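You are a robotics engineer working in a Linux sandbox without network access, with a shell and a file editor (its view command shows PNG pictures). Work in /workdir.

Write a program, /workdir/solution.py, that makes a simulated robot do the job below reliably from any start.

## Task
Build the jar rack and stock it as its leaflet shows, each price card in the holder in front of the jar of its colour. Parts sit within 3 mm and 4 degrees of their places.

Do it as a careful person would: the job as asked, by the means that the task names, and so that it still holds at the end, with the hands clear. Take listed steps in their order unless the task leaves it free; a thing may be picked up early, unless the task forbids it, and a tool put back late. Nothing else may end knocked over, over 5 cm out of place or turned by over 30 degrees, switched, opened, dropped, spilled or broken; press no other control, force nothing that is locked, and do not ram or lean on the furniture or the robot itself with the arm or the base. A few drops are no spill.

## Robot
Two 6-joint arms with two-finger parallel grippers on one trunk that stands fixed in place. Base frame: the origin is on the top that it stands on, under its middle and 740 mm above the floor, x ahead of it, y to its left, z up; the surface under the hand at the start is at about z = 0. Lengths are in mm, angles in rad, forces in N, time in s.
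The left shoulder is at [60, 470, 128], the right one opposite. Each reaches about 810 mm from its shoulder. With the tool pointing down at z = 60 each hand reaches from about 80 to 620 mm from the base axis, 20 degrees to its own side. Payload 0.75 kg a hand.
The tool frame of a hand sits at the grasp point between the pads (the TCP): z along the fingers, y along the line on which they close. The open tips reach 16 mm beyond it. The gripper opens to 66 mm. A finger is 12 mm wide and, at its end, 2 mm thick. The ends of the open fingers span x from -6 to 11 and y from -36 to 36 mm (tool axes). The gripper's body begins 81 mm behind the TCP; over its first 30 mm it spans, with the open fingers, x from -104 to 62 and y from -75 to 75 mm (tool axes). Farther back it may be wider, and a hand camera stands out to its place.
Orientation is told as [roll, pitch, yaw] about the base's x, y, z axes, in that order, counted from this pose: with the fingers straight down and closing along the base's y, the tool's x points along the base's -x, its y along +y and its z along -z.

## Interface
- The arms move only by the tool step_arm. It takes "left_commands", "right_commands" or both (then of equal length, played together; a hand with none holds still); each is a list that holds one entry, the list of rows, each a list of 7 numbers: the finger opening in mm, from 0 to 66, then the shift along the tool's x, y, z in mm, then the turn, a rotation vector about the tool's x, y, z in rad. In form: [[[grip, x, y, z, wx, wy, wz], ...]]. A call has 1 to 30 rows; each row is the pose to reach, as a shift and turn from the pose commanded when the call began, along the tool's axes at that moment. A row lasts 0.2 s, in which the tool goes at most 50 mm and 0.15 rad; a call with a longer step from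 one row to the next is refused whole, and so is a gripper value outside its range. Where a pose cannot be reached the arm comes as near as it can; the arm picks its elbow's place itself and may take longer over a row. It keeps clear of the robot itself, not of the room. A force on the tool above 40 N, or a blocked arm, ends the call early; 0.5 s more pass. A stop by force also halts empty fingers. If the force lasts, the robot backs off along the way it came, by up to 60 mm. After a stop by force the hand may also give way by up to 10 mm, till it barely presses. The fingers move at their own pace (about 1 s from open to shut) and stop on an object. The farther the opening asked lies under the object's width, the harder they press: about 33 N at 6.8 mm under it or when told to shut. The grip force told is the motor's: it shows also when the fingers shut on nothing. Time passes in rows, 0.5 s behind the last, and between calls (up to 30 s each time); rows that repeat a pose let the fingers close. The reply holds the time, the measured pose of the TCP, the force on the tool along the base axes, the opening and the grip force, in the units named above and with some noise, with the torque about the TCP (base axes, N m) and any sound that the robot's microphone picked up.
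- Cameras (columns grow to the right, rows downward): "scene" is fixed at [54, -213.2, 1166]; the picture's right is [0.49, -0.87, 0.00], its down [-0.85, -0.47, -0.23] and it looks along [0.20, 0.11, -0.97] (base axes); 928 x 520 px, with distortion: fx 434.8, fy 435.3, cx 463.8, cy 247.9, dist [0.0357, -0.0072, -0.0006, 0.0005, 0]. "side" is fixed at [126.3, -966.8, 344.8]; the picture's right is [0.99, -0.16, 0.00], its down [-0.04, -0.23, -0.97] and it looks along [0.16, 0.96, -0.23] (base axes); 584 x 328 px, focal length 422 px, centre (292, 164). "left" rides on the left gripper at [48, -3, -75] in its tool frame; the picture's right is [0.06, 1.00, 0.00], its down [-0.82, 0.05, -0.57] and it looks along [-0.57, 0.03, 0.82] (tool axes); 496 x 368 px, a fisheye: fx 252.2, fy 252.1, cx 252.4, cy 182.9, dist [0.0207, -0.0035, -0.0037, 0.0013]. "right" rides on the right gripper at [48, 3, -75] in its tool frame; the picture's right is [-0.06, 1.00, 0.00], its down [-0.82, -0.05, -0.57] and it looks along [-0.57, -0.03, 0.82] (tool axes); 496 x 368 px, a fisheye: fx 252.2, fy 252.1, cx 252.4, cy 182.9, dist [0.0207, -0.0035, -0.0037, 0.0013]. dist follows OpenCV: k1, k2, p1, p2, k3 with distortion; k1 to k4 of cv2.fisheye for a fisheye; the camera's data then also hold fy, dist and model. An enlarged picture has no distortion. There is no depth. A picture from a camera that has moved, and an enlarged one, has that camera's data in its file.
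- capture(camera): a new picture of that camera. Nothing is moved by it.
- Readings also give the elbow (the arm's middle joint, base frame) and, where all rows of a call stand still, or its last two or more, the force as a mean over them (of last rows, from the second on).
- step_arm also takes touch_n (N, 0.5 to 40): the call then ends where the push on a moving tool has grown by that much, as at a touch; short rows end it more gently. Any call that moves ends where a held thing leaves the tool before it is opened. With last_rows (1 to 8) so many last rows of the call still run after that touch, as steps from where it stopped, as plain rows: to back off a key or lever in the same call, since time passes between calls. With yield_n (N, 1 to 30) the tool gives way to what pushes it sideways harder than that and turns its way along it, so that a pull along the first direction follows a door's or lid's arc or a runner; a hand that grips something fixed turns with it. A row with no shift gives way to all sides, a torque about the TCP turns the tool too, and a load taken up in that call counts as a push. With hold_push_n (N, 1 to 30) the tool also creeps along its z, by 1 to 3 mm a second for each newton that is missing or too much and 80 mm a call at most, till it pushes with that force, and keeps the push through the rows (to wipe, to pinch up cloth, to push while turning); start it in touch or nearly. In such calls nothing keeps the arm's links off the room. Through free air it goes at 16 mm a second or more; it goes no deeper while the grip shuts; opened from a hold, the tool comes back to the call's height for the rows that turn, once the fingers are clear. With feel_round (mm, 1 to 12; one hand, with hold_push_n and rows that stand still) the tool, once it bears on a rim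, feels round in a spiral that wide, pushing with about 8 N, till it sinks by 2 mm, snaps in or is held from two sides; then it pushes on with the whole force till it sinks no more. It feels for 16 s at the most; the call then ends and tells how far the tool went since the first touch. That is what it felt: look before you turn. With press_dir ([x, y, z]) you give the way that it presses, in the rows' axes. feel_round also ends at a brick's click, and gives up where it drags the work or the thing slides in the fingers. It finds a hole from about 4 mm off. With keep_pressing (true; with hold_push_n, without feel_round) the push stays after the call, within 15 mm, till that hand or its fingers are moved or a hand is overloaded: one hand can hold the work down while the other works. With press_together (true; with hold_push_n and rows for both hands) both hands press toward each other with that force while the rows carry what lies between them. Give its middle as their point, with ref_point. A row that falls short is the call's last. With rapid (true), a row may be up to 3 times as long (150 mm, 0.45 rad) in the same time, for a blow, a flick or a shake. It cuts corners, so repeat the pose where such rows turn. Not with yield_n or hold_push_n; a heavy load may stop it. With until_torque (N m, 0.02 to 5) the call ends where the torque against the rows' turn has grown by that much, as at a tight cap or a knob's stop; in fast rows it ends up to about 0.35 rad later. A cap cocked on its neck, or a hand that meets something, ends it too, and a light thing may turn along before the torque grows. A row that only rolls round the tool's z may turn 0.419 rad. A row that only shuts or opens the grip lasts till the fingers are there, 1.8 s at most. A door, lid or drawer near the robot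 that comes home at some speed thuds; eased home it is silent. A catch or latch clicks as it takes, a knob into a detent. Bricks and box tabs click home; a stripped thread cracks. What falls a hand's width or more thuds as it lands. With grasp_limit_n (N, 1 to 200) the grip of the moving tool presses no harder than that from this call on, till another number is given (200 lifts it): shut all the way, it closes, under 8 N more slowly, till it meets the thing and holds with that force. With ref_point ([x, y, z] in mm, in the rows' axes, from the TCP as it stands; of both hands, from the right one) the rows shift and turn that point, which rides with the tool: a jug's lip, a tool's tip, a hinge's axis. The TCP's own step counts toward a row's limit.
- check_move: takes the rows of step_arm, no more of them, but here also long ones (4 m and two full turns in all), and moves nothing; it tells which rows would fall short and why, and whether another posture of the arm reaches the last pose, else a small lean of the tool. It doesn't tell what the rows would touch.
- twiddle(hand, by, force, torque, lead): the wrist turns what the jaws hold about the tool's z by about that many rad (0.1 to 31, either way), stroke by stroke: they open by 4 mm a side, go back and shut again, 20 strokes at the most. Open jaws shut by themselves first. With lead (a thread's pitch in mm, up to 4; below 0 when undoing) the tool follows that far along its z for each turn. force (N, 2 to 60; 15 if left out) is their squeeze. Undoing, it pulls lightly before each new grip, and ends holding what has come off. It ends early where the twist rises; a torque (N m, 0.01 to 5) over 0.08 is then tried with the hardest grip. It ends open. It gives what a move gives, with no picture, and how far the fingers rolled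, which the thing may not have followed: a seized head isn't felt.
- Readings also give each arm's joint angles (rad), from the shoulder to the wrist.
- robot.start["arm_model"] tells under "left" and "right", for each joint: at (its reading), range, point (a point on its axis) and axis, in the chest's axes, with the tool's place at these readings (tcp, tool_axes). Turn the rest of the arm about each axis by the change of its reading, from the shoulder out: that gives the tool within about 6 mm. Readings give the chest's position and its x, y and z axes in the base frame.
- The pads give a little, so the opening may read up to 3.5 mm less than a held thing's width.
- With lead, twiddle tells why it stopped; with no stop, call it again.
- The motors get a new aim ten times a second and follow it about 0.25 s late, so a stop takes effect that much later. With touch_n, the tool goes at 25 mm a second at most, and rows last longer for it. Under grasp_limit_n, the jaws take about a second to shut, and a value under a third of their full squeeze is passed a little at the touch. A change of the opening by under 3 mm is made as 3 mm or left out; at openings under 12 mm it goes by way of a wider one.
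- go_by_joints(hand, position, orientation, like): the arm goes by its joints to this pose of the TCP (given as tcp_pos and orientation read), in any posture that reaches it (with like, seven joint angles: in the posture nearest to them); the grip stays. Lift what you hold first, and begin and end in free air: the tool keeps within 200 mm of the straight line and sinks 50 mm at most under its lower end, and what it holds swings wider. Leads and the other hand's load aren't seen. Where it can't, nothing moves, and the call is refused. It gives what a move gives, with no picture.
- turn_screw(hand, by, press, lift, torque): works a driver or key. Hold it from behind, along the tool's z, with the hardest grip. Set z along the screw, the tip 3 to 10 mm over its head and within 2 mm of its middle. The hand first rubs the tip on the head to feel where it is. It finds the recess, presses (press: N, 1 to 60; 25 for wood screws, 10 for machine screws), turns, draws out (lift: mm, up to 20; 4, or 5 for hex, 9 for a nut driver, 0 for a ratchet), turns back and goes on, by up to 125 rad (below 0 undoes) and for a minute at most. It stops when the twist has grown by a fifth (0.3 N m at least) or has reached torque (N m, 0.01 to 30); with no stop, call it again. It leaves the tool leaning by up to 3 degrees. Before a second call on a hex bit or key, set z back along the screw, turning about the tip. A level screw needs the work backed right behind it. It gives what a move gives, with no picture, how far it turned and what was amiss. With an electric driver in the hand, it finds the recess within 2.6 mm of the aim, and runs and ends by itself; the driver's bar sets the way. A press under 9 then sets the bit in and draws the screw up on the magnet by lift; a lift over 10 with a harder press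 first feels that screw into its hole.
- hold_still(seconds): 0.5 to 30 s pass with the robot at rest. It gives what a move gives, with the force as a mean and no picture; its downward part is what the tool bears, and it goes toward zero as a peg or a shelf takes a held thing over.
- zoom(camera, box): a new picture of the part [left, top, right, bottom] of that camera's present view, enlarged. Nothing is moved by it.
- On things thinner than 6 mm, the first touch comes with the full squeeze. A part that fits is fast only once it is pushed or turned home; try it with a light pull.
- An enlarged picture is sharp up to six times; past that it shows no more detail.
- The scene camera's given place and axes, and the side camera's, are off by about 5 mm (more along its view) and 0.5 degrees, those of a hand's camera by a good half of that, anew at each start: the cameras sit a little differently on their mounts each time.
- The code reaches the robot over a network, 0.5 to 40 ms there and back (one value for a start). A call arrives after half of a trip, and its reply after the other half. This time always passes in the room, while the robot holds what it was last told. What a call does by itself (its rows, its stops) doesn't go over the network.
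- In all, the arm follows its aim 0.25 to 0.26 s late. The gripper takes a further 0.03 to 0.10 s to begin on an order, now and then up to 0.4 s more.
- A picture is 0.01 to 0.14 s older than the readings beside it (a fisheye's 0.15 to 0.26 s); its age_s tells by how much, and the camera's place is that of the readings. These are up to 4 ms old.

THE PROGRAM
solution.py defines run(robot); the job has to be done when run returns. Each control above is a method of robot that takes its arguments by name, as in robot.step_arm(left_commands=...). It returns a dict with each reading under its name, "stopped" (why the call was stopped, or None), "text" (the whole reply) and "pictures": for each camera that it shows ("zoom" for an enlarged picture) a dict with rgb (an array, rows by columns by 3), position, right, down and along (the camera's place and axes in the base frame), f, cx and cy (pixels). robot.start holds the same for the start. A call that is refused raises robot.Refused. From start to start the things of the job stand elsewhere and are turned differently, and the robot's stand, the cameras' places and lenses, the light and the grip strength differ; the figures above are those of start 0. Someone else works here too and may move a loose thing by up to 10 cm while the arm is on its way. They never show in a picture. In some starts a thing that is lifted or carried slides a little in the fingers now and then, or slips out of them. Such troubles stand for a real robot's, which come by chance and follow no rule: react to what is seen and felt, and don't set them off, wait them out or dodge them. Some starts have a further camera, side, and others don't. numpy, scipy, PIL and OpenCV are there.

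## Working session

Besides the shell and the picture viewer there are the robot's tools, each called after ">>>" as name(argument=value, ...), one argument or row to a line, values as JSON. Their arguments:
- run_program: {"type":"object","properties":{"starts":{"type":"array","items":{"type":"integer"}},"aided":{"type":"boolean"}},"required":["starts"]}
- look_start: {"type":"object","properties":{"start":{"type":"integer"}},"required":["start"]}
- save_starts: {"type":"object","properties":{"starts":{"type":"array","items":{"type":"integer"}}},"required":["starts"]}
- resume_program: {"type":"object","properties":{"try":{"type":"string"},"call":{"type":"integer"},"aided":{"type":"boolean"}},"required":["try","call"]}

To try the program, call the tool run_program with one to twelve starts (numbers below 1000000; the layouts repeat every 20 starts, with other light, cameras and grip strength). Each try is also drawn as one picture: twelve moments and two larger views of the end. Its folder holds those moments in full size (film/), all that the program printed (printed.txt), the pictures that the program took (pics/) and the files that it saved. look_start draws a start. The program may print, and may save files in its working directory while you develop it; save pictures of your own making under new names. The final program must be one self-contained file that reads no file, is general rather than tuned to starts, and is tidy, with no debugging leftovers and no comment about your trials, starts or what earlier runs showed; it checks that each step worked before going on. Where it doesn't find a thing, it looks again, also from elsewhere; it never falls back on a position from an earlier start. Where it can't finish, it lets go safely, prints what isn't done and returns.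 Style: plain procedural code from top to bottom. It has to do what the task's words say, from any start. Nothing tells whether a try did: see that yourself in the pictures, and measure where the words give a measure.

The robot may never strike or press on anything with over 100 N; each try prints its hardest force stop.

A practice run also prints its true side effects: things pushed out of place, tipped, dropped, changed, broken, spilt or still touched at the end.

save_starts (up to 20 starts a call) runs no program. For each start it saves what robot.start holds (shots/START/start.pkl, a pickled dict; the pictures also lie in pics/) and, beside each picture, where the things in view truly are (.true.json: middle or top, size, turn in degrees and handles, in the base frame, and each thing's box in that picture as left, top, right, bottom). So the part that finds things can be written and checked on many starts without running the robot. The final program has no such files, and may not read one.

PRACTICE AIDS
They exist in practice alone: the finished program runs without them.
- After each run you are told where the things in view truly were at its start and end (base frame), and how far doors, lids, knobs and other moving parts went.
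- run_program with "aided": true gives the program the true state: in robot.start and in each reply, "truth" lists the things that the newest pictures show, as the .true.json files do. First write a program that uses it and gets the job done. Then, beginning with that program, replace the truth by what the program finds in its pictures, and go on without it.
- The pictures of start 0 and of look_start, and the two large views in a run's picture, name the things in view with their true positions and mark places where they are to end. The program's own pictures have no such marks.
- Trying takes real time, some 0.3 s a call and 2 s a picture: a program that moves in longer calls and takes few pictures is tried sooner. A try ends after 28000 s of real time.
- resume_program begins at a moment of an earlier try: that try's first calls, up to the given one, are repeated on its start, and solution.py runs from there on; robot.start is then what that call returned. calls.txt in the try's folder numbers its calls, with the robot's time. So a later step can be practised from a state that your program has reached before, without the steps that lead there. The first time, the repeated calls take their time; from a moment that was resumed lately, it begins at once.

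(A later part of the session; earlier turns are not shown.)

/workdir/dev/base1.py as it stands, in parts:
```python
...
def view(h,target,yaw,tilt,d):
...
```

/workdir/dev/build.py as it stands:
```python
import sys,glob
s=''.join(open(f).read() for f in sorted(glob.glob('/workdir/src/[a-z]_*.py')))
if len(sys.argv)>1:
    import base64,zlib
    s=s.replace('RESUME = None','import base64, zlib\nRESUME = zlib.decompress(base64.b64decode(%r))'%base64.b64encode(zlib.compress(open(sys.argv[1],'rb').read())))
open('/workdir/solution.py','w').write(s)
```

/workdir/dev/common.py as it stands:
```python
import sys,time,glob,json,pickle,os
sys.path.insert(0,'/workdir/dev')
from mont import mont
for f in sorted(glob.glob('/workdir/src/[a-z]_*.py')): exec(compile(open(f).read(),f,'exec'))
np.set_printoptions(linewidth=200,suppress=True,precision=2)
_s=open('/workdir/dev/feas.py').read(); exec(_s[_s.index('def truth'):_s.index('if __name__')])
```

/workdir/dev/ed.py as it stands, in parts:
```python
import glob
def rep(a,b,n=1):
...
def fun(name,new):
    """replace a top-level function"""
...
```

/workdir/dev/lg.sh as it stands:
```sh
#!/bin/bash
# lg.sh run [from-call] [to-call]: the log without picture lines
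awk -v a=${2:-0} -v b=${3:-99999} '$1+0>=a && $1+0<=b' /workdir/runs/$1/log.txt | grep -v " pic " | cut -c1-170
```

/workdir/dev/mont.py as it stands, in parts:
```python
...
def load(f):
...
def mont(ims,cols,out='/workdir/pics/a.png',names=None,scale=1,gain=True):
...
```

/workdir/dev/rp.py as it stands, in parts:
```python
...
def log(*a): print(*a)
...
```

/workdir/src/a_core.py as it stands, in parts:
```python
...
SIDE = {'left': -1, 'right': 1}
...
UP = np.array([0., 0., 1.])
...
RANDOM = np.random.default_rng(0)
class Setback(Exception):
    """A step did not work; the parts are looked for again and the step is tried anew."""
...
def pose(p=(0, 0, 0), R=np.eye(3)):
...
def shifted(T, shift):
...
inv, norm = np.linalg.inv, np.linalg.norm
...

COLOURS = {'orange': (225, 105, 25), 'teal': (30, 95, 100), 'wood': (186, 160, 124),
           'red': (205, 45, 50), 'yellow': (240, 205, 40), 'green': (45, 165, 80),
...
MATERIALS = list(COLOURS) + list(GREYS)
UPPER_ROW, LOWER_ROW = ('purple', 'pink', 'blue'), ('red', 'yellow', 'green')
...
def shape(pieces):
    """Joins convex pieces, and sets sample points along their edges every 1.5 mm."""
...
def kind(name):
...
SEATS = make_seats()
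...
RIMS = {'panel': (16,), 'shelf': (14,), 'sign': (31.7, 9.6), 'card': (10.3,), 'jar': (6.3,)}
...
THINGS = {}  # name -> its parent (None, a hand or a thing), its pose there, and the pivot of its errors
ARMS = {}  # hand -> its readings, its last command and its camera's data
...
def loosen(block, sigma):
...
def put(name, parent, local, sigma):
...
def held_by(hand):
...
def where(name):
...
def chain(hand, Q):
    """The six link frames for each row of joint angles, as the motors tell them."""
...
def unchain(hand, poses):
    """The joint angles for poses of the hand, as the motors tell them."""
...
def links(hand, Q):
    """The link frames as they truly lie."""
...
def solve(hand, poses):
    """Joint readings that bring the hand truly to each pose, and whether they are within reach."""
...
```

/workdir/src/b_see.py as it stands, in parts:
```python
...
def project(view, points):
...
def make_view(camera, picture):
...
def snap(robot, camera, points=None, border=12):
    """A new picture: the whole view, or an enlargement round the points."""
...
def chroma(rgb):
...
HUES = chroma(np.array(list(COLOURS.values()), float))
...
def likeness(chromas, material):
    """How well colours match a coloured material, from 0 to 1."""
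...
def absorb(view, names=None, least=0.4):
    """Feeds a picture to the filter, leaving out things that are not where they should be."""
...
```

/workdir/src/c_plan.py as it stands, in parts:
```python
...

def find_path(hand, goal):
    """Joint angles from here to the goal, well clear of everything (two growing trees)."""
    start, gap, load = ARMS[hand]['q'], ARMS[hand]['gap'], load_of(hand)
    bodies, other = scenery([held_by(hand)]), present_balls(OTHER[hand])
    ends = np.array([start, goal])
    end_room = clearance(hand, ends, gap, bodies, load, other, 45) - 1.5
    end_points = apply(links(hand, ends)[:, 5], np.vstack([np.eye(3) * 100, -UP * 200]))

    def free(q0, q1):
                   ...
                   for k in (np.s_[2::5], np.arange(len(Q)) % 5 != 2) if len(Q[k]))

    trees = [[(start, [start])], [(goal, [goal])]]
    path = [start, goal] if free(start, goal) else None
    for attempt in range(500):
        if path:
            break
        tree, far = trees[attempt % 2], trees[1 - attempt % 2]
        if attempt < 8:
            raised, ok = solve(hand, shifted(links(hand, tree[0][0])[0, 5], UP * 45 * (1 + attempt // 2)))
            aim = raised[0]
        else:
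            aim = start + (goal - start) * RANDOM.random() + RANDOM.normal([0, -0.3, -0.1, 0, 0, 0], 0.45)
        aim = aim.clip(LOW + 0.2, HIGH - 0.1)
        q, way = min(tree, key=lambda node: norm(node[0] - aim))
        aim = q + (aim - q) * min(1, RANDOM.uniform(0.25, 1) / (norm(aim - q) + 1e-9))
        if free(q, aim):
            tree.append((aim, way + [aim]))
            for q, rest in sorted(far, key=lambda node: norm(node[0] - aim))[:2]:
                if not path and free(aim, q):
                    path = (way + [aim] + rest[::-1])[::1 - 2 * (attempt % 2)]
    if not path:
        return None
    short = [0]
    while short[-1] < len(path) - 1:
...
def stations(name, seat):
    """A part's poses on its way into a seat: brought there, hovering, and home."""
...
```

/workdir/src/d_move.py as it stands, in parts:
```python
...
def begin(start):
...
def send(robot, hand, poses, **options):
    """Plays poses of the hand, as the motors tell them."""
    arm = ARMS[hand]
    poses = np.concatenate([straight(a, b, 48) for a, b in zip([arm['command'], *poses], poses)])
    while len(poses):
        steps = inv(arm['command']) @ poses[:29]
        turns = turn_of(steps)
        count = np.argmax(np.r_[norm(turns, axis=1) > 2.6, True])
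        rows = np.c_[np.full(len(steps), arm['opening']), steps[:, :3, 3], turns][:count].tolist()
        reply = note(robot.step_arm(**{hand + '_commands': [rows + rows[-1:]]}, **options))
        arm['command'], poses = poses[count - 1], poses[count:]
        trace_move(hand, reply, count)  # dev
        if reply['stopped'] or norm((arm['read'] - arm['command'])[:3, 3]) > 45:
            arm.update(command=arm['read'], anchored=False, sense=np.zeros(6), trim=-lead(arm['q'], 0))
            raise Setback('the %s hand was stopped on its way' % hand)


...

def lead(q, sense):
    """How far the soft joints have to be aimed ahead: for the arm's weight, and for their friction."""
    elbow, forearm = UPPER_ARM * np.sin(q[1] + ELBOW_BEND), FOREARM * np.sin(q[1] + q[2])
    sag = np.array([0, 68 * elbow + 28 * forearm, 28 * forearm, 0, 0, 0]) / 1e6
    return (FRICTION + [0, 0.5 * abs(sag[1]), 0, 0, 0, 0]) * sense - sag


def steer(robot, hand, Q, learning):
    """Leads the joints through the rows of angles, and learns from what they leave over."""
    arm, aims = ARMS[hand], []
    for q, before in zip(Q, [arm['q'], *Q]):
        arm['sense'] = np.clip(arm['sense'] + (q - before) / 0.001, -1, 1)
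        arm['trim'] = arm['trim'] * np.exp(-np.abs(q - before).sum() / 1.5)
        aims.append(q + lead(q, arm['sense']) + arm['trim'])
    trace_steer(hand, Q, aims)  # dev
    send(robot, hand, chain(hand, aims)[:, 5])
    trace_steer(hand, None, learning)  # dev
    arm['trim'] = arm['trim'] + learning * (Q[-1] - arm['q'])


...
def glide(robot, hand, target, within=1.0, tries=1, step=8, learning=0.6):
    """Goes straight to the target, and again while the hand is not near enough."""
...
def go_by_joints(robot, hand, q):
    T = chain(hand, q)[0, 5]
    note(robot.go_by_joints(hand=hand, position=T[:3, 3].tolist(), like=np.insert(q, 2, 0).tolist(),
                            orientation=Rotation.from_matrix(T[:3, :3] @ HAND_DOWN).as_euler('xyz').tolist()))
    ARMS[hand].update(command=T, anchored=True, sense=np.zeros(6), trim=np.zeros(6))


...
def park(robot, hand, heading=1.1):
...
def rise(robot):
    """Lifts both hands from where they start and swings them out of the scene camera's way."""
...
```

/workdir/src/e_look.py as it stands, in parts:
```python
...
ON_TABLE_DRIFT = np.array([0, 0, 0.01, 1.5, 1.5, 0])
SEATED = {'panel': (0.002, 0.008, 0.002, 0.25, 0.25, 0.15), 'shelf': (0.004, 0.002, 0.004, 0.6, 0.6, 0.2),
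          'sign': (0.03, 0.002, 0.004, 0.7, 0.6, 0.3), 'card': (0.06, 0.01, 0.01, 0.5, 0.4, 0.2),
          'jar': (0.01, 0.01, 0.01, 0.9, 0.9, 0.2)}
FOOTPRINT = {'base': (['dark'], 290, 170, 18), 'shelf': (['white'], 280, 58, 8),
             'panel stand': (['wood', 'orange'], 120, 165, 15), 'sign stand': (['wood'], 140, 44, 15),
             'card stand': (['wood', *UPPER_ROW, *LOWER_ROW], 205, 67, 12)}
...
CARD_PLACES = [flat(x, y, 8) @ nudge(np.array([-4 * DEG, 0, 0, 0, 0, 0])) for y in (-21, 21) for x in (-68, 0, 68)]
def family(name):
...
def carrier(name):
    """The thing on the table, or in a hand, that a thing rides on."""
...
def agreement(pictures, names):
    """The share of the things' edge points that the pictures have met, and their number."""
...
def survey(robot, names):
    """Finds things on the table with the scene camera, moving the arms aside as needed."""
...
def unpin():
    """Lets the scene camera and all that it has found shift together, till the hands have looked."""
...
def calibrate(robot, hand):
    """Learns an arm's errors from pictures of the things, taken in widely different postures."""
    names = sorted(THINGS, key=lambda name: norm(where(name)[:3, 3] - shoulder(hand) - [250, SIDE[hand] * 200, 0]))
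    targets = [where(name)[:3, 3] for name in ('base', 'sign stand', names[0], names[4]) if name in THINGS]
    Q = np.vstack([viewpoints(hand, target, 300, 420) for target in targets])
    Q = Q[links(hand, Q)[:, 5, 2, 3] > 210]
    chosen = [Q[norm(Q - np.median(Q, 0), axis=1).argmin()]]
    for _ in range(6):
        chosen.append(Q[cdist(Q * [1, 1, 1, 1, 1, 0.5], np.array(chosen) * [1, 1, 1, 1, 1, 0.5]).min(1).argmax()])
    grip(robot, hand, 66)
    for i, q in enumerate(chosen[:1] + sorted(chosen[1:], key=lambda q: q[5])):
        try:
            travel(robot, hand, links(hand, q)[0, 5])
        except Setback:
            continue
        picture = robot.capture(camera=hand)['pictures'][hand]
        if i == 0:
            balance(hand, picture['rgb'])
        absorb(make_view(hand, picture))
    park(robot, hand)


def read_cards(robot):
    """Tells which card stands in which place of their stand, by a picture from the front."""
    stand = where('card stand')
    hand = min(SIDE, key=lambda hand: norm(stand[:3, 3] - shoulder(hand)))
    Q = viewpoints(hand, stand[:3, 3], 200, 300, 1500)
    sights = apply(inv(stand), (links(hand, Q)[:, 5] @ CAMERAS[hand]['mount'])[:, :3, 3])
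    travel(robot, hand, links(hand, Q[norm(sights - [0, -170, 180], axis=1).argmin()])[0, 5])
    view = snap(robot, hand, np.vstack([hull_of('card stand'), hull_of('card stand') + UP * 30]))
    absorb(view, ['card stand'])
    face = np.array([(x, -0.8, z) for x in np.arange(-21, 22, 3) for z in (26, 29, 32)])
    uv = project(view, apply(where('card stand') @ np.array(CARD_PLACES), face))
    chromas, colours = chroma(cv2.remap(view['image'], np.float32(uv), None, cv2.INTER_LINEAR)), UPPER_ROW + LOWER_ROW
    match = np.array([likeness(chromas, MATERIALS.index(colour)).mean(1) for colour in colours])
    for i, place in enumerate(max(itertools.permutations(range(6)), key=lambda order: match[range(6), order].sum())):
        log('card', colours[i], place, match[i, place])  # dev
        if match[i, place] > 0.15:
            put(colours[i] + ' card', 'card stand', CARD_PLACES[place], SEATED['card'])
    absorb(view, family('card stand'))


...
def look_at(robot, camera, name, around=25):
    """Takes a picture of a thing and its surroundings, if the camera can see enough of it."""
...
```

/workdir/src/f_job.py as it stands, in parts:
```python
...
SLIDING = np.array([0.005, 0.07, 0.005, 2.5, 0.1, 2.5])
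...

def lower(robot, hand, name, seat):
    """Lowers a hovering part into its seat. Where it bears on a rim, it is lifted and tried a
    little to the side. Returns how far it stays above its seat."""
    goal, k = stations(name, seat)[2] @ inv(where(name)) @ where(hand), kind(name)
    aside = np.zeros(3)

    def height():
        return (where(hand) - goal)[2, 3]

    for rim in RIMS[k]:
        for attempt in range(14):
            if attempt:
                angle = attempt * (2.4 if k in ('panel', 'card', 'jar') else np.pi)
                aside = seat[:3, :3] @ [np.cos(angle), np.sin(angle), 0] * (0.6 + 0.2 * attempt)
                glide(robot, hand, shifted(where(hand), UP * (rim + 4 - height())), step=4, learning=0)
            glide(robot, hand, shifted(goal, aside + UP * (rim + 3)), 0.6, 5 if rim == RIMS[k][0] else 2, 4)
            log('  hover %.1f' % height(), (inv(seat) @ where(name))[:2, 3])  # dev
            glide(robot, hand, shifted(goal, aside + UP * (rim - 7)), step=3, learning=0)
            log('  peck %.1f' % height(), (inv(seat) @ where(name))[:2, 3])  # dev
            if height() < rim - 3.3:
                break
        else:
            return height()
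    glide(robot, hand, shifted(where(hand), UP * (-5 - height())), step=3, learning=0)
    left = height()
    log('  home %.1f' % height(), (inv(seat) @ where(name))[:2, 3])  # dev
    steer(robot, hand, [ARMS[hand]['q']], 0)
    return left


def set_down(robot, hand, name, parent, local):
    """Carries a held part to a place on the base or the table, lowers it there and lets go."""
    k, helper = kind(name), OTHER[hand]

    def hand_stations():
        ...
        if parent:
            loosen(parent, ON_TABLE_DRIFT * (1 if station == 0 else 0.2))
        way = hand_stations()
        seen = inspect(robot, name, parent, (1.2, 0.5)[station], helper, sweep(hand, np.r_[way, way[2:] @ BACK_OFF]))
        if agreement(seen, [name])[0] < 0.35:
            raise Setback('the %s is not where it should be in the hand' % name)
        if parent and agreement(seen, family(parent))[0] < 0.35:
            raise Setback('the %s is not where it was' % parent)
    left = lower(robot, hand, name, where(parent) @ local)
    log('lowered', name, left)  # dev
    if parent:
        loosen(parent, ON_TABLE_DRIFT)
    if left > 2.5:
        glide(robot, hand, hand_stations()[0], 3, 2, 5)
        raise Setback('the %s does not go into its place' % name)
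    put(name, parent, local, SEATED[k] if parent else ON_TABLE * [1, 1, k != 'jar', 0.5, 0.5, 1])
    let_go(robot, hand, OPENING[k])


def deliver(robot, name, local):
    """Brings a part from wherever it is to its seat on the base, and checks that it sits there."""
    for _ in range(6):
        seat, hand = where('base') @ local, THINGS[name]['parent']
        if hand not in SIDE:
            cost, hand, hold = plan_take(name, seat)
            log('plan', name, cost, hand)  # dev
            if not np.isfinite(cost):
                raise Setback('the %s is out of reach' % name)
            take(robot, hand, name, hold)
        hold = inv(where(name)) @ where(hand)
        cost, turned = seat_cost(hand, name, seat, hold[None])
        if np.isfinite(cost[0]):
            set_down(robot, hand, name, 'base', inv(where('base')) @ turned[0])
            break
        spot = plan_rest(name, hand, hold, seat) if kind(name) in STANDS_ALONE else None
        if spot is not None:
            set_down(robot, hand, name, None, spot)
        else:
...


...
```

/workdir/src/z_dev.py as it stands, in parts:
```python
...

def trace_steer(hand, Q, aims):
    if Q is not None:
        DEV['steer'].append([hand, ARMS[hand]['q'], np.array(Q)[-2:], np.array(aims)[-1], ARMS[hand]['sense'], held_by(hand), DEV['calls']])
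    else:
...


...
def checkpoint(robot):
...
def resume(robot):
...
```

```bash
cd /workdir; cut -c1-200 runs/018_start2/log.txt | grep -v " pic " | head -24; python3 - <<'E'
import json,glob
t=json.load(open(sorted(glob.glob('/workdir/shots/2/pics/*.true.json'))[0])); print(t['things'][1])
E
```

```text
  60  113 CHECKPOINT
  60  113 plan panel 2 1.58 left
  65  125 inspect panel 2 [0.9, 132.4] [0.8 1.  0.7]
  68  129 inspect panel 2 [0.9, 187.2] [0.8 0.9 0.7]
  71  132 at grip panel 2 [-0.  -0.   0.2] [-0.   0.7 -0. ]
  77  147 inspect panel 2 [0.9, 64.2] [0.5 1.  0.6]
  80  152 inspect panel 2 [0.9, 75.2] [0.4 0.5 0.3]
  82  155   hover 19.1 [-0.1 -0.5]
  85  158 17 18.6 [-0.2 -0.1] {'centre': [357.0, -67.0, 126.0], 'yaw': 157.0, 'tilt': 0, 'foot_top_z': [32.0, 220.0]} [10.7, -14.9, -0.2] [-0.1  0.6 -6.6 -1.3  5.9  2.7]
  88  161 15 18.6 [-0.3  0. ] {'centre': [357.0, -68.0, 126.0], 'yaw': 157.0, 'tilt': 0, 'foot_top_z': [32.0, 220.0]} [6.9, -9.1, -0.4] [ 0.  -1.8 -8.4 -1.4  8.2  2.8]
  91  166 13 13.3 [-0.3  0.3] {'centre': [357.0, -67.0, 121.0], 'yaw': 157.0, 'tilt': 0, 'foot_top_z': [27.0, 214.0]} [2.6, -3.0, 3.2] [ 0.3  0.1 -1.   0.  -0.5 -1. ]
  94  169 11 11.4 [0.1 0.1] {'centre': [357.0, -67.0, 119.0], 'yaw': 157.0, 'tilt': 0, 'foot_top_z': [25.0, 213.0]} [-4.9, 7.0, 1.1] [-0.4 -1.4  2.   1.9 -1.1 -1. ]
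  97  172 9 7.4 [0.3 0. ] {'centre': [357.0, -67.0, 115.0], 'yaw': 157.0, 'tilt': 0, 'foot_top_z': [20.0, 209.0]} [2.1, -2.9, 2.9] [ 0.1  0.3  4.8  1.2 -3.7 -3.8]
 100  175 7 6.2 [-0.1  0. ] {'centre': [357.0, -67.0, 113.0], 'yaw': 157.0, 'tilt': 0, 'foot_top_z': [19.0, 207.0]} [2.6, -1.9, 2.0] [ 0.3 -0.7  4.  -0.  -4.  -2.4]
 103  178 5 4.9 [-0.2  0.3] {'centre': [357.0, -68.0, 112.0], 'yaw': 157.0, 'tilt': 0, 'foot_top_z': [18.0, 206.0]} [1.3, -1.3, 2.7] [ 0.1 -1.5  3.7  1.3 -4.8 -0.8]
 106  182 3 1.2 [0.3 0.1] {'centre': [357.0, -67.0, 108.0], 'yaw': 157.0, 'tilt': 0, 'foot_top_z': [14.0, 202.0]} [2.1, -4.1, 1.7] [ 0.6 -1.6  9.   0.8 -7.9 -3.9]
 109  186 1 2.3 [0.1 0.1] {'centre': [357.0, -67.0, 109.0], 'yaw': 157.0, 'tilt': 0, 'foot_top_z': [15.0, 203.0]} [-9.5, 12.6, -1.8] [-0.   0.3 -4.7  0.2  5.2 -0.4]
 112  189 -1 0.3 [-0.3  0.5] {'centre': [358.0, -68.0, 107.0], 'yaw': 157.0, 'tilt': 0, 'foot_top_z': [14.0, 201.0]} [6.0, -6.3, 7.3] [-1.8  0.7 -3.9  5.7  2.7 -0.9]
 115  192 -3 0.3 [-0.6  0.7] {'centre': [358.0, -68.0, 107.0], 'yaw': 157.0, 'tilt': 0, 'foot_top_z': [14.0, 201.0]} [2.8, -1.3, 6.9] [-2.3 -1.1 -6.6  6.5  5.2  2. ]
 118  196 -5 0.2 [-0.8  0.9] {'centre': [358.0, -68.0, 107.0], 'yaw': 157.0, 'tilt': 0, 'foot_top_z': [14.0, 201.0]} [6.3, -5.4, 11.1] [-2.3 -5.7 -3.8  6.7  3.1  2.8]
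 121  200 -7 0.2 [-1.   0.8] {'centre': [358.0, -68.0, 107.0], 'yaw': 157.0, 'tilt': 0, 'foot_top_z': [14.0, 201.0]} [4.7, -4.6, 12.0] [-1.8 -6.8 -8.8  4.1  7.9  4.9]
 121  200 Traceback (most recent call last):
  File "solution.py", line 1574, in run
    real_run(Counted(robot))
{'name': 'stepped side panel', 'centre': [526.0, 247.0, 104.0], 'size': [8.0, 150.0, 187.0], 'yaw': -97.0, 'tilt': 0, 'foot_top_z': [10.0, 197.0], 'box': [379, 206, 415, 260]}
```

```bash
cd /workdir/dev; cat > t2.py <<'E'
from rp import *
np.set_printoptions(precision=2)
A,B=[[l for l in pickle.load(open(glob.glob('/workdir/runs/%s*/log.pkl'%r)[0],'rb')) if isinstance(l[5],tuple)] for r in ('014','015')]
def errs(L,k,second):
    out=[]
    for m in dict.fromkeys(l[5] for l in L if l[5][0]==k):
        R=[l for l in L if l[5]==m]; e=np.array([(unchain('right',l[6])[0] if second else l[2])-l[1] for l in R])*1000; out.append(e-e.mean(0))
    return np.vstack(out)
for k in (0,1):
    a,b=errs(A,k,0),errs(B,k,1); print(np.abs(np.array([l[1] for l in A])-np.array([l[1] for l in B])).max())
    print(k,'between runs',[round(np.corrcoef(a[:,j],b[:,j])[0,1],2) for j in range(6)]); print(np.corrcoef(b.T)); print('lag1',[round(np.corrcoef(b[1:,j],b[:-1,j])[0,1],2) for j in range(6)])
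E
python3 t2.py
```

```text
0.0
0 between runs [np.float64(0.75), np.float64(0.62), np.float64(0.74), np.float64(0.23), np.float64(0.5), np.float64(0.32)]
[[ 1.   -0.02 -0.14 -0.47  0.25  0.77]
 [-0.02  1.   -0.79  0.05  0.4   0.07]
 [-0.14 -0.79  1.   -0.03 -0.64 -0.18]
 [-0.47  0.05 -0.03  1.   -0.13 -0.25]
 [ 0.25  0.4  -0.64 -0.13  1.    0.15]
 [ 0.77  0.07 -0.18 -0.25  0.15  1.  ]]
lag1 [np.float64(-0.09), np.float64(-0.0), np.float64(-0.09), np.float64(-0.13), np.float64(-0.12), np.float64(-0.07)]
0.0
1 between runs [np.float64(0.59), np.float64(0.67), np.float64(0.73), np.float64(-0.16), np.float64(0.5), np.float64(0.21)]
[[ 1.   -0.13  0.1  -0.31 -0.17  0.42]
 [-0.13  1.   -0.8   0.1   0.73 -0.21]
 [ 0.1  -0.8   1.   -0.18 -0.83  0.27]
 [-0.31  0.1  -0.18  1.    0.17 -0.46]
 [-0.17  0.73 -0.83  0.17  1.   -0.17]
 [ 0.42 -0.21  0.27 -0.46 -0.17  1.  ]]
lag1 [np.float64(0.2), np.float64(0.14), np.float64(0.1), np.float64(-0.07), np.float64(0.09), np.float64(0.13)]
```

```bash
cd /workdir/dev; cat > t2.py <<'E'
from rp import *
np.set_printoptions(precision=2)
A,B=[[l for l in pickle.load(open(glob.glob('/workdir/runs/%s*/log.pkl'%r)[0],'rb')) if isinstance(l[5],tuple)] for r in ('014','015')]
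C=chain('right',np.array([l[1] for l in B]))[:,5]; QA=np.array([l[2] for l in A]); QB=np.array([unchain('right',l[6])[0] for l in B]); CQ=np.array([l[1] for l in B])
E=(chain('right',QA)[:,5,:3,3]+chain('right',QB)[:,5,:3,3])/2-C[:,:3,3]; J=((QA+QB)/2-CQ)*1000; dC=CQ*1000
for i in range(0,120,10): E[i:i+10]-=E[i:i+10].mean(0); J[i:i+10]-=J[i:i+10].mean(0); dC[i:i+10]-=dC[i:i+10].mean(0)
rel=(inv(C[:-1])@C[1:])[:,:3,3]; Et=np.einsum('nji,nj->ni',C[:,:3,:3],E)
for name,X,Y in (('abs',C[:,:3,3],E),('rel',rel,Et[1:]),('joint',CQ*1000,J)):
    for a in range(X.shape[1]):
        g=np.arange(0.3,12,0.002); s=np.abs((np.exp(2j*np.pi*X[:,a]/g[:,None])*Y[:,a]).mean(1))/Y[:,a].std(); print(name,a,'%.3f %.2f'%(g[s.argmax()],s.max()),end=' | ')
    print()
print('vs own command',[round(np.corrcoef(J[:,j],dC[:,j])[0,1],2) for j in range(6)],'vs previous',[round(np.corrcoef(J[1:,j],dC[:-1,j])[0,1],2) for j in range(6)])
E
python3 t2.py
```

```text
abs 0 5.524 0.20 | abs 1 3.070 0.19 | abs 2 0.842 0.20 | 
rel 0 0.720 0.16 | rel 1 0.372 0.19 | rel 2 0.304 0.21 | 
joint 0 1.836 0.17 | joint 1 0.332 0.22 | joint 2 2.836 0.21 | joint 3 5.834 0.20 | joint 4 1.658 0.22 | joint 5 0.312 0.25 | 
vs own command [np.float64(0.08), np.float64(0.0), np.float64(0.14), np.float64(0.11), np.float64(-0.15), np.float64(-0.11)] vs previous [np.float64(0.14), np.float64(-0.22), np.float64(-0.01), np.float64(-0.05), np.float64(-0.01), np.float64(-0.1)]
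```

```bash
cd /workdir; ls runs/017_start2/v0*.jpg | tail -12 | head -3; grep -n "pic 1[56]" runs/017_start2/log.txt | cut -c1-200; S=1 python3 dev/mont.py 2 runs/017_start2/v016.jpg runs/017_start6/v016.jpg
```

```text
runs/017_start2/v012.jpg
runs/017_start2/v013.jpg
runs/017_start2/v014.jpg
28:  58  138    pic 15 right f381 cardst 0.53/152
35:  58  138    pic 16 right f381 cardst 0.57/130 pinkcard 0.83/26 redcard 0.83/14 yellowcard 0.76/22 greencard 0.74/18
```

View /workdir/pics/a.png

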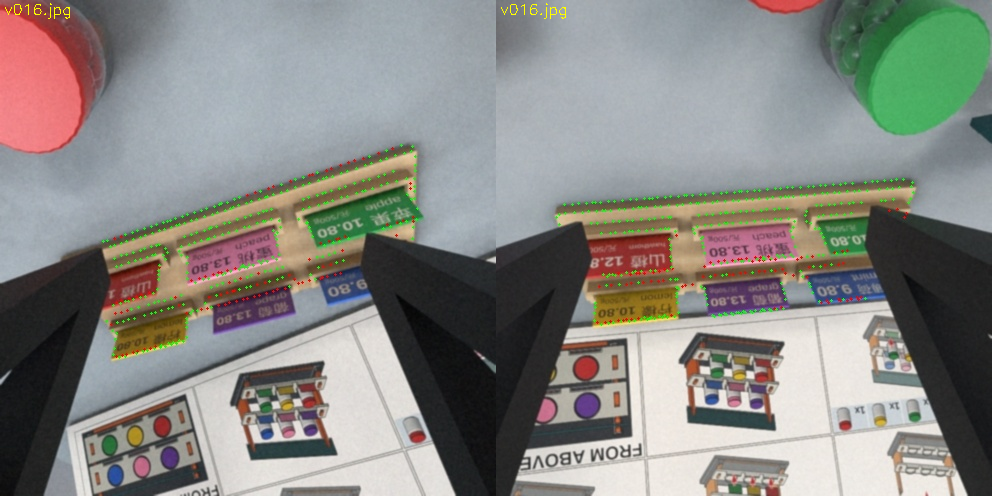

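```bash
cd /workdir/dev; cat > t5.py <<'E'
from rp import *
ims=[]
for s in range(20):
    st=pickle.load(open(f'/workdir/shots/{s}/start.pkl','rb')); begin(st); v=make_view('scene',st['pictures']['scene'])
    Y,Z=np.meshgrid(np.arange(-380,-740,-2.),np.arange(150,-20,-2.))
    P=np.stack([560+0.27*Z,Y,Z],-1); im=cv2.remap(st['pictures']['scene']['rgb'],np.float32(project(v,P)),None,cv2.INTER_CUBIC)
    ims.append(np.ascontiguousarray(im[:,:,::-1]))
mont(ims,4,names=[str(i) for i in range(20)],scale=1.5)
E
python3 t5.py
```

```text
(no output)
```

View /workdir/pics/a.png

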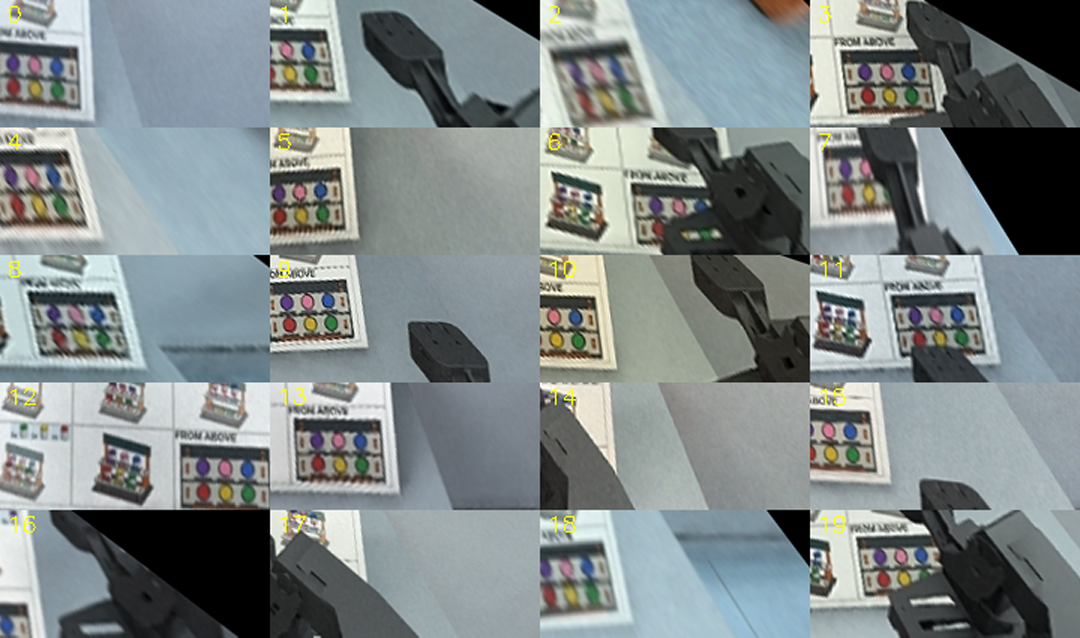

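```bash
cd /workdir; grep -h " pic " runs/017_*/log.txt | grep -o "pic [0-9]* [a-z]*\|sign [0-9.]*/[0-9]*" | paste -s | sed 's/pic/\npic/g' | grep sign | awk '{printf "%s%s:%s ", $2,substr($3,1,1),$5}'; S=0.75 python3 dev/mont.py 2 runs/016_start6/v020.jpg runs/016_start2/v002.jpg
```

```text
1l:0.63/54 2l:0.44/87 3l:0.00/15 4l:0.38/12 5l:0.00/6 6l:0.70/26 7l:0.94/4 8r:0.77/48 9r:0.93/34 10r:0.87/10 11r:0.37/24 12r:0.91/39 13r:0.84/49 14r:0.34/45 17l:0.75/21 19l:0.67/15 20s:0.83/3 21l:0.47/35 22l:0.49/33 23r:0.77/39 1l:0.32/23 2l:0.29/60 5l:0.00/23 7l:0.56/52 8r:0.79/42 9r:0.83/23 10r:0.53/52 11r:0.07/12 12r:0.94/40 13r:0.04/13 14r:0.58/26 20s:0.07/37 21l:0.78/57 23l:0.84/49 27l:0.87/30 31r:0.91/29 34r:0.90/30 36l:0.47/15 38s:0.10/61 
```

View /workdir/pics/a.png

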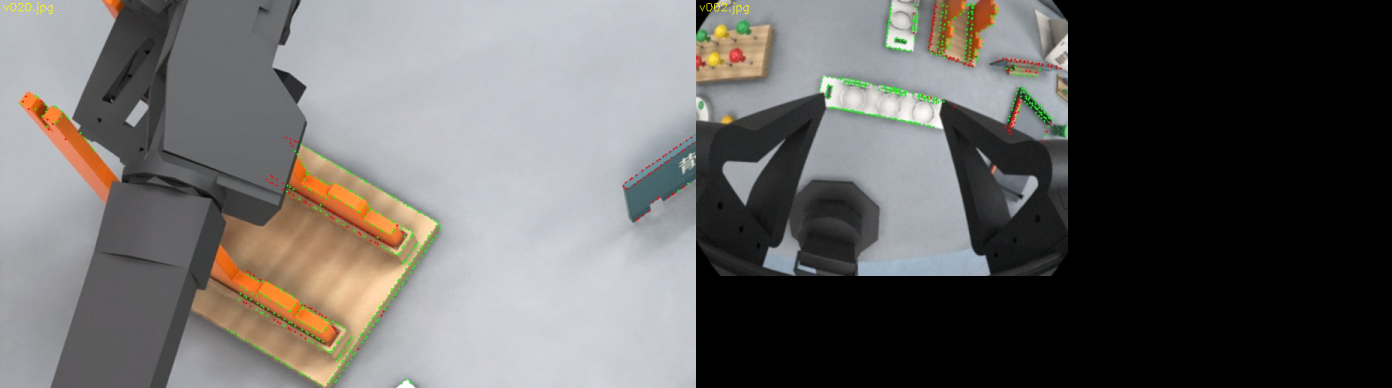

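```bash
cd /workdir; PYTHONPATH=/workdir/dev python3 - <<'E'
from ed import *
rep("'teal': (30, 95, 100)","'teal': (56, 98, 103)")
rep("""        if attempt < 8:
            raised, ok = solve(hand, shifted(links(hand, tree[0][0])[0, 5], UP * 45 * (1 + attempt // 2)))
            aim = raised[0]
""","""        if attempt < 2 * len(EXITS):
            up, back = EXITS[attempt // 2]
            aim = solve(hand, shifted(links(hand, tree[0][0])[0, 5] @ pose((0, 0, -back)), UP * up))[0][0]
""")
rep("def find_path(","EXITS = ((45, 0), (0, 45), (90, 0), (0, 100), (70, 70), (135, 0), (180, 0))\n\n\ndef find_path(")
rep("""        aim = q + (aim - q) * min(1, RANDOM.uniform(0.25, 1) / (norm(aim - q) + 1e-9))
""","""        aim = q + (aim - q) * min(1, RANDOM.uniform(0.25, 1) / (norm(aim - q) + 1e-9))
""")
rep("""    chromas, colours = chroma(cv2.remap(view['image'], np.float32(uv), None, cv2.INTER_LINEAR)), UPPER_ROW + LOWER_ROW
    match = np.array([likeness(chromas, MATERIALS.index(colour)).mean(1) for colour in colours])
    for i, place in enumerate(max(itertools.permutations(range(6)), key=lambda order: match[range(6), order].sum())):
        log('card', colours[i], place, match[i, place])  # dev
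        if match[i, place] > 0.15:
            put(colours[i] + ' card', 'card stand', CARD_PLACES[place], SEATED['card'])
""","""    faces, colours = chroma(cv2.remap(view['image'], np.float32(uv), None, cv2.INTER_LINEAR)).mean(1), UPPER_ROW + LOWER_ROW
    match = np.cos(np.angle(faces / HUES[[MATERIALS.index(colour) for colour in colours], None])) * np.abs(faces).clip(0, 0.12)
    for i, place in enumerate(max(itertools.permutations(range(6)), key=lambda order: match[range(6), order].sum())):
        log('card', colours[i], place, match[i, place] / 0.12)  # dev
        put(colours[i] + ' card', 'card stand', CARD_PLACES[place], SEATED['card'])
""")
rep("""    arm, aims = ARMS[hand], []
    for q, before in zip(Q, [arm['q'], *Q]):
        arm['sense'] = np.clip(arm['sense'] + (q - before) / 0.001, -1, 1)
""","""    arm, aims, sense = ARMS[hand], [], 0
    for q, before in zip(Q, [arm['q'], *Q]):
        sense = np.clip(sense + (q - before) / 0.0012, -1, 1)
""")
rep("lead(q, arm['sense'])","lead(q, sense)")
rep("    trace_steer(hand, Q, aims)  # dev","    trace_steer(hand, Q, aims, sense)  # dev")
rep("def trace_steer(hand, Q, aims):","def trace_steer(hand, Q, aims, sense=None):")
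rep("ARMS[hand]['sense'], held_by","sense, held_by")
rep("anchored=False, sense=np.zeros(6), trim","anchored=False, trim")
rep("anchored=True, sense=np.zeros(6), trim","anchored=True, trim")
fun('lower','''
def lower(robot, hand, name, seat):
    """Lowers a hovering part into its seat. Where it bears on a rim, it is lifted and tried a
    little to the side. Returns whether it has gone home."""
    goal, k = stations(name, seat)[2] @ inv(where(name)) @ where(hand), kind(name)
    aside = np.zeros(3)

    def height():
        return (where(hand) - goal)[2, 3]

    def sink(level):
        while height() > max(level + 2, 1.2):
            before = height()
            glide(robot, hand, shifted(goal, aside + UP * max(level - 1, before - 9)), step=3, learning=0)
            log('  sink %.1f' % height(), (inv(seat) @ where(name))[:2, 3])  # dev
            if height() > before - 2:
                return height() < max(level + 3.5, 2.5)
        return True

    for rim, level in zip(RIMS[k], [below + 3 for below in RIMS[k][1:]] + [-4]):
        for attempt in range(6):
            if attempt:
                angle = attempt * (2.4 if k in ('panel', 'card', 'jar') else np.pi)
                aside = seat[:3, :3] @ [np.cos(angle), np.sin(angle), 0] * (0.7 + 0.25 * attempt)
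                glide(robot, hand, shifted(where(hand), UP * (rim + 5 - height())), step=4, learning=0)
            glide(robot, hand, shifted(goal, aside + UP * (rim + 3)), 0.6, 5 if rim == RIMS[k][0] else 2, 4)
            log('  hover %.1f' % height(), (inv(seat) @ where(name))[:2, 3])  # dev
            if sink(level) or height() < rim - 4.5:
                break
        if height() > max(level + 3.5, 2.5):
            return False
    steer(robot, hand, [ARMS[hand]['q']], 0)
    return True
''')
rep("""    left = lower(robot, hand, name, where(parent) @ local)
    log('lowered', name, left)  # dev
""","""    home = lower(robot, hand, name, where(parent) @ local)
""")
rep("    if left > 2.5:\n","    if not home:\n")
fun('run','''
def is_there(robot, name):
    """Whether the scene camera finds nothing against the place where a thing is held to stand."""
    loosen(name, ON_TABLE_DRIFT * [1, 1, kind(name) != 'jar', 1, 1, 1])
    share, count = agreement([look_at(robot, 'scene', name)], family(name))
    return share > 0.35 or count < 8


def review(robot, names=()):
    """Checks with the scene camera that the things on the table are in their places, and finds
    again those that have been moved."""
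    shares = absorb(snap(robot, 'scene'))
    on_table = [name for name in THINGS if THINGS[name]['parent'] is None]
    seen = {name: agreement([shares], family(name)) for name in on_table}
    moved = [name for name in on_table if (name in names or seen[name][0] < 0.3 < 0.15 * seen[name][1]) and not is_there(robot, name)]
    if moved:
        log('moved', moved)  # dev
        for name in survey(robot, moved):
            print('The %s is not to be seen.' % name)


def recover(robot, name):
    """Brings the hands clear after a setback, and looks where things are now."""
    for hand in SIDE:
        if held_by(hand):
            loosen(held_by(hand), 2 * SLIDING)
    if THINGS[name]['parent'] not in SIDE:
        for hand in SIDE:
            park(robot, hand)
    review(robot, [carrier(name), 'base'])


def run(robot):
    if not resume(robot):  # dev
        begin(robot.start)
        rise(robot)
        log('missing', survey(robot, ['base', 'panel stand', 'card stand', 'sign stand', 'shelf 1', 'shelf 2'] + list(FOOTPRINT)[5:]))
        unpin()
        for hand in SIDE:
            calibrate(robot, hand)
        read_cards(robot)
    for names, local in itertools.chain(*SEATS):
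        if any(THINGS[name]['parent'] == 'base' and norm((THINGS[name]['local'] - local)[:3, 3]) < 1 for name in names):
            continue
        checkpoint(robot)  # dev
        review(robot)
        name = min((name for name in names if THINGS[name]['parent'] != 'base'),
                   key=lambda name: norm((where(name) - where('base'))[:3, 3]))
        for attempt in range(4):
            try:
                if attempt:
                    recover(robot, name)
                deliver(robot, name, local)
                break
            except Setback as setback:
                log('SETBACK', setback, traceback.extract_tb(setback.__traceback__)[-2].name)  # dev
                print('Setback: %s.' % setback)
        else:
            raise Setback('gave up')
    for hand in SIDE:
        park(robot, hand)
''')
rep("""    for _ in range(6):
        seat, hand = where('base') @ local, THINGS[name]['parent']
""","""    for _ in range(6):
        seat, hand = where('base') @ local, THINGS[name]['parent']
        if hand == 'base':
            break
""")
rep("            set_down(robot, hand, name, 'base', inv(where('base')) @ turned[0])\n            break\n","            set_down(robot, hand, name, 'base', inv(where('base')) @ turned[0])\n            continue\n")
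E
python3 dev/build.py
```

```text
(no output)
```

>>> run_program(
  starts=[2,6],
)

```text
start 2: the program ran to its end; ended at 623 s after 480 calls; force stops 0; side effects: jr card pink is still touched; picture: runs/019_start2/film.png
truly, at the start (base frame, mm): jar rack base middle [245.0, -20.0, 15.0], turned 157.0 degrees; stepped side panel middle [526.0, 247.0, 104.0], turned -97.0 degrees; stepped side panel middle [517.0, 178.0, 104.0], turned -97.0 degrees; jar shelf middle [326.0, 360.0, 9.0], turned 83.0 degrees; jar shelf middle [581.0, 339.0, 9.0], turned -3.0 degrees; rack sign middle [472.0, -17.0, 36.0], turned -80.0 degrees; red sweet jar middle [320.0, -335.0, 30.0], turned -95.0 degrees; red price card middle [419.0, -382.0, 25.0], turned -100.0 degrees; yellow sweet jar middle [198.0, -248.0, 30.0], turned -125.0 degrees; yellow price card middle [461.0, -389.0, 25.0], turned -100.0 degrees; green sweet jar middle [307.0, -202.0, 30.0], turned -110.0 degrees; green price card middle [442.0, -248.0, 25.0], turned -100.0 degrees; purple sweet jar middle [235.0, -433.0, 30.0], turned -71.0 degrees; purple price card middle [473.0, -322.0, 25.0], turned -100.0 degrees; pink sweet jar middle [312.0, -416.0, 30.0], turned -145.0 degrees; pink price card middle [430.0, -315.0, 25.0], turned -100.0 degrees
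truly, at the end (base frame, mm): jar rack base middle [245.0, -20.0, 15.0], turned 157.0 degrees; stepped side panel middle [132.0, 27.0, 108.0], turned 157.0 degrees; stepped side panel middle [357.0, -67.0, 108.0], turned 157.0 degrees; jar shelf middle [261.0, 20.0, 57.0], turned 157.0 degrees; jar shelf middle [236.0, -39.0, 111.0], turned 157.0 degrees; rack sign middle [220.0, -79.0, 197.0], turned 157.0 degrees; red sweet jar middle [320.0, -335.0, 30.0], turned -95.0 degrees; red price card middle [419.0, -382.0, 25.0], turned -99.0 degrees; yellow sweet jar middle [198.0, -248.0, 30.0], turned -125.0 degrees; yellow price card middle [464.0, -389.0, 25.0], turned -99.0 degrees; green sweet jar middle [307.0, -202.0, 30.0], turned -110.0 degrees; green price card middle [444.0, -248.0, 25.0], turned -99.0 degrees; purple sweet jar middle [235.0, -433.0, 30.0], turned -71.0 degrees; purple price card middle [312.0, -45.0, 127.0], turned 157.0 degrees; pink sweet jar middle [312.0, -416.0, 30.0], turned -145.0 degrees; pink price card middle [245.0, -16.0, 167.0], turned 157.0 degrees
Setback: the purple card does not go into its place.
Setback: the purple card does not go into its place.
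Setback: the purple card does not go into its place.
Setback: the pink card does not go into its place.
Setback: the pink card does not go into its place.
Setback: the pink card does not go into its place.
Setback: the pink card does not go into its place.
<run_path>.Setback: gave up

start 6: the program ran to its end; ended at 253 s after 132 calls; force stops 0; side effects: jr side is still touched; picture: runs/019_start6/film.png
truly, at the start (base frame, mm): jar rack base middle [194.0, -120.0, 15.0], turned -75.0 degrees; stepped side panel middle [460.0, 202.0, 104.0], turned -62.0 degrees; stepped side panel middle [493.0, 140.0, 104.0], turned -62.0 degrees; jar shelf middle [299.0, 272.0, 9.0], turned -78.0 degrees; jar shelf middle [140.0, 228.0, 9.0], turned -89.0 degrees; rack sign middle [388.0, -160.0, 36.0], turned -84.0 degrees; red sweet jar middle [340.0, -433.0, 30.0], turned -84.0 degrees; red price card middle [451.0, -485.0, 25.0], turned -92.0 degrees; yellow sweet jar middle [250.0, -334.0, 30.0], turned 162.0 degrees; yellow price card middle [494.0, -486.0, 25.0], turned -92.0 degrees; green sweet jar middle [359.0, -363.0, 30.0], turned -84.0 degrees; green price card middle [455.0, -349.0, 25.0], turned -92.0 degrees; purple sweet jar middle [212.0, -536.0, 30.0], turned -92.0 degrees; purple price card middle [496.0, -419.0, 25.0], turned -92.0 degrees; pink sweet jar middle [348.0, -545.0, 30.0], turned -101.0 degrees; pink price card middle [453.0, -417.0, 25.0], turned -92.0 degrees
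truly, at the end (base frame, mm): jar rack base middle [194.0, -120.0, 15.0], turned -75.0 degrees; stepped side panel middle [238.0, 90.0, 208.0], turned -121.0 degrees; stepped side panel middle [163.0, -2.0, 108.0], turned -75.0 degrees; jar shelf middle [299.0, 272.0, 9.0], turned -78.0 degrees; jar shelf middle [140.0, 228.0, 9.0], turned -89.0 degrees; rack sign middle [388.0, -160.0, 36.0], turned -84.0 degrees; red sweet jar middle [340.0, -433.0, 30.0], turned -84.0 degrees; red price card middle [451.0, -485.0, 25.0], turned -92.0 degrees; yellow sweet jar middle [250.0, -334.0, 30.0], turned 162.0 degrees; yellow price card middle [494.0, -486.0, 25.0], turned -92.0 degrees; green sweet jar middle [359.0, -363.0, 30.0], turned -84.0 degrees; green price card middle [455.0, -349.0, 25.0], turned -92.0 degrees; purple sweet jar middle [212.0, -536.0, 30.0], turned -92.0 degrees; purple price card middle [496.0, -419.0, 25.0], turned -92.0 degrees; pink sweet jar middle [348.0, -545.0, 30.0], turned -101.0 degrees; pink price card middle [453.0, -417.0, 25.0], turned -92.0 degrees
Setback: no free way for the right hand.
Setback: no free way for the right hand.
Setback: no free way for the right hand.
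Setback: no free way for the right hand.
<run_path>.Setback: gave up
```

```bash
cd /workdir; dev/lg.sh 019_start2 58 260 | grep -v CHECK | cut -c1-110 | awk '{ $2=""; printf "%s |", $0; if ($0 ~ /seated|SETB/) print "" }' | sed 's/  */ /g; s/inspect [a-z]* [a-z0-9]* */i/g'
```

```text
58 plan panel 2 1.59 left |63 i[0.9, 168.4] [0.8 1. 0.7] |66 i[0.9, 185.6] [0.8 0.9 0.7] |70 at grip panel 2 [0. 0. 0.2] [-1.3 -0.3 -0.6] |76 i[0.9, 68.4] [0.6 1. 0.6] |80 i[0.9, 145.2] [0.4 0.4 0.2] |85 hover 21.4 [-0.7 1.3] |86 sink 11.8 [-0.3 0.5] |87 sink 1.4 [-0.4 0.6] |88 sink -0.0 [-0.8 1. ] |95 i[0.9, 155.2] [0.2 0.2 0.1] |95 seated panel 2 0.89 155.20 [0.1 0. 0.1] [ 0. -0.1 -0.1] |
97 plan panel 1 0.57 left |103 i[0.9, 206.0] [0.7 0.6 0.6] |107 i[0.9, 185.2] [0.7 0.6 0.6] |110 at grip panel 1 [-0. -0. -0.1] [-0.1 -0.7 0.3] |120 i[0.9, 222.4] [0.4 0.3 0.2] |124 i[0.9, 190.8] [0.3 0.3 0.2] |129 hover 20.2 [-0.2 0.6] |130 sink 12.3 [ 0.3 -0.5] |131 sink 4.5 [0.2 0.1] |132 sink -0.8 [-0.1 0.7] |139 i[0.9, 230.0] [0.2 0.2 0.1] |139 seated panel 1 0.91 230.00 [ 0.1 -0.2 0. ] [ 0.1 -0.1 -0.2] |
141 plan shelf 2 0.73 left |146 i[0.9, 378.0] [0.7 0.6 0.6] |150 i[0.9, 387.0] [0.6 0.6 0.6] |152 at grip shelf 2 [-0. 0. -0.1] [ 0.5 -0.1 -0.1] |161 i[0.8, 371.6] [0.1 0.2 0.2] |165 i[0.8, 365.4] [0.1 0.2 0.1] |166 hover 16.2 [ 0.2 -0.2] |167 sink 7.2 [-0.1 -0.5] |168 sink 0.4 [-1.2 0.4] |175 i[0.9, 438.2] [0.1 0.2 0.1] |175 seated shelf 2 0.88 438.20 [ 0.2 -0.1 -0.1] [-0.5 0.3 0.1] |
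177 plan shelf 1 1.61 left |184 i[0.9, 243.2] [0.6 0.5 0.6] |188 i[0.9, 226.4] [0.6 0.5 0.6] |191 at grip shelf 1 [ 0.1 -0.1 -0.1] [-0.7 -0.6 -0.4] |201 i[0.9, 308.0] [0.1 0.2 0.2] |204 i[0.9, 303.6] [0.1 0.2 0.2] |207 hover 16.8 [-0. -0.1] |208 sink 3.6 [-0.1 -0.9] |209 sink 0.4 [-2.8 -0.5] |215 i[0.9, 353.0] [0.1 0.2 0.1] |215 seated shelf 1 0.89 353.00 [ 0.2 -0.1 0.1] [-0.4 -0.7 0.3] |
217 plan sign 1.44 right |222 i[0.8, 225.2] [0.8 1.2 0.7] |225 i[0.8, 187.2] [0.8 1.2 0.7] |230 at grip sign [ 0.1 -0. 0. ] [ 0.9 -0.3 0.1] |239 i[0.9, 250.6] [0.2 0.5 0.5] |242 i[0.9, 254.2] [0.2 0.4 0.4] |244 hover 34.4 [-0.2 0. ] |245 sink 25.6 [-0.3 1.1] |246 sink 15.2 [-0.3 -0.3] |247 sink 11.1 [-0.1 -0.5] |249 hover 12.3 [-0.3 -0. ] |250 sink 3.9 [ 0.8 -0.9] |251 sink 0.2 [-1.6 -1.2] |257 i[0.9, 282.2] [0.2 0.3 0.2] |257 seated sign 0.86 282.20 [ 1. 0. -0.] [ 0.5 -1.3 -0.2] |
259 plan purple card 2.21 right |
```

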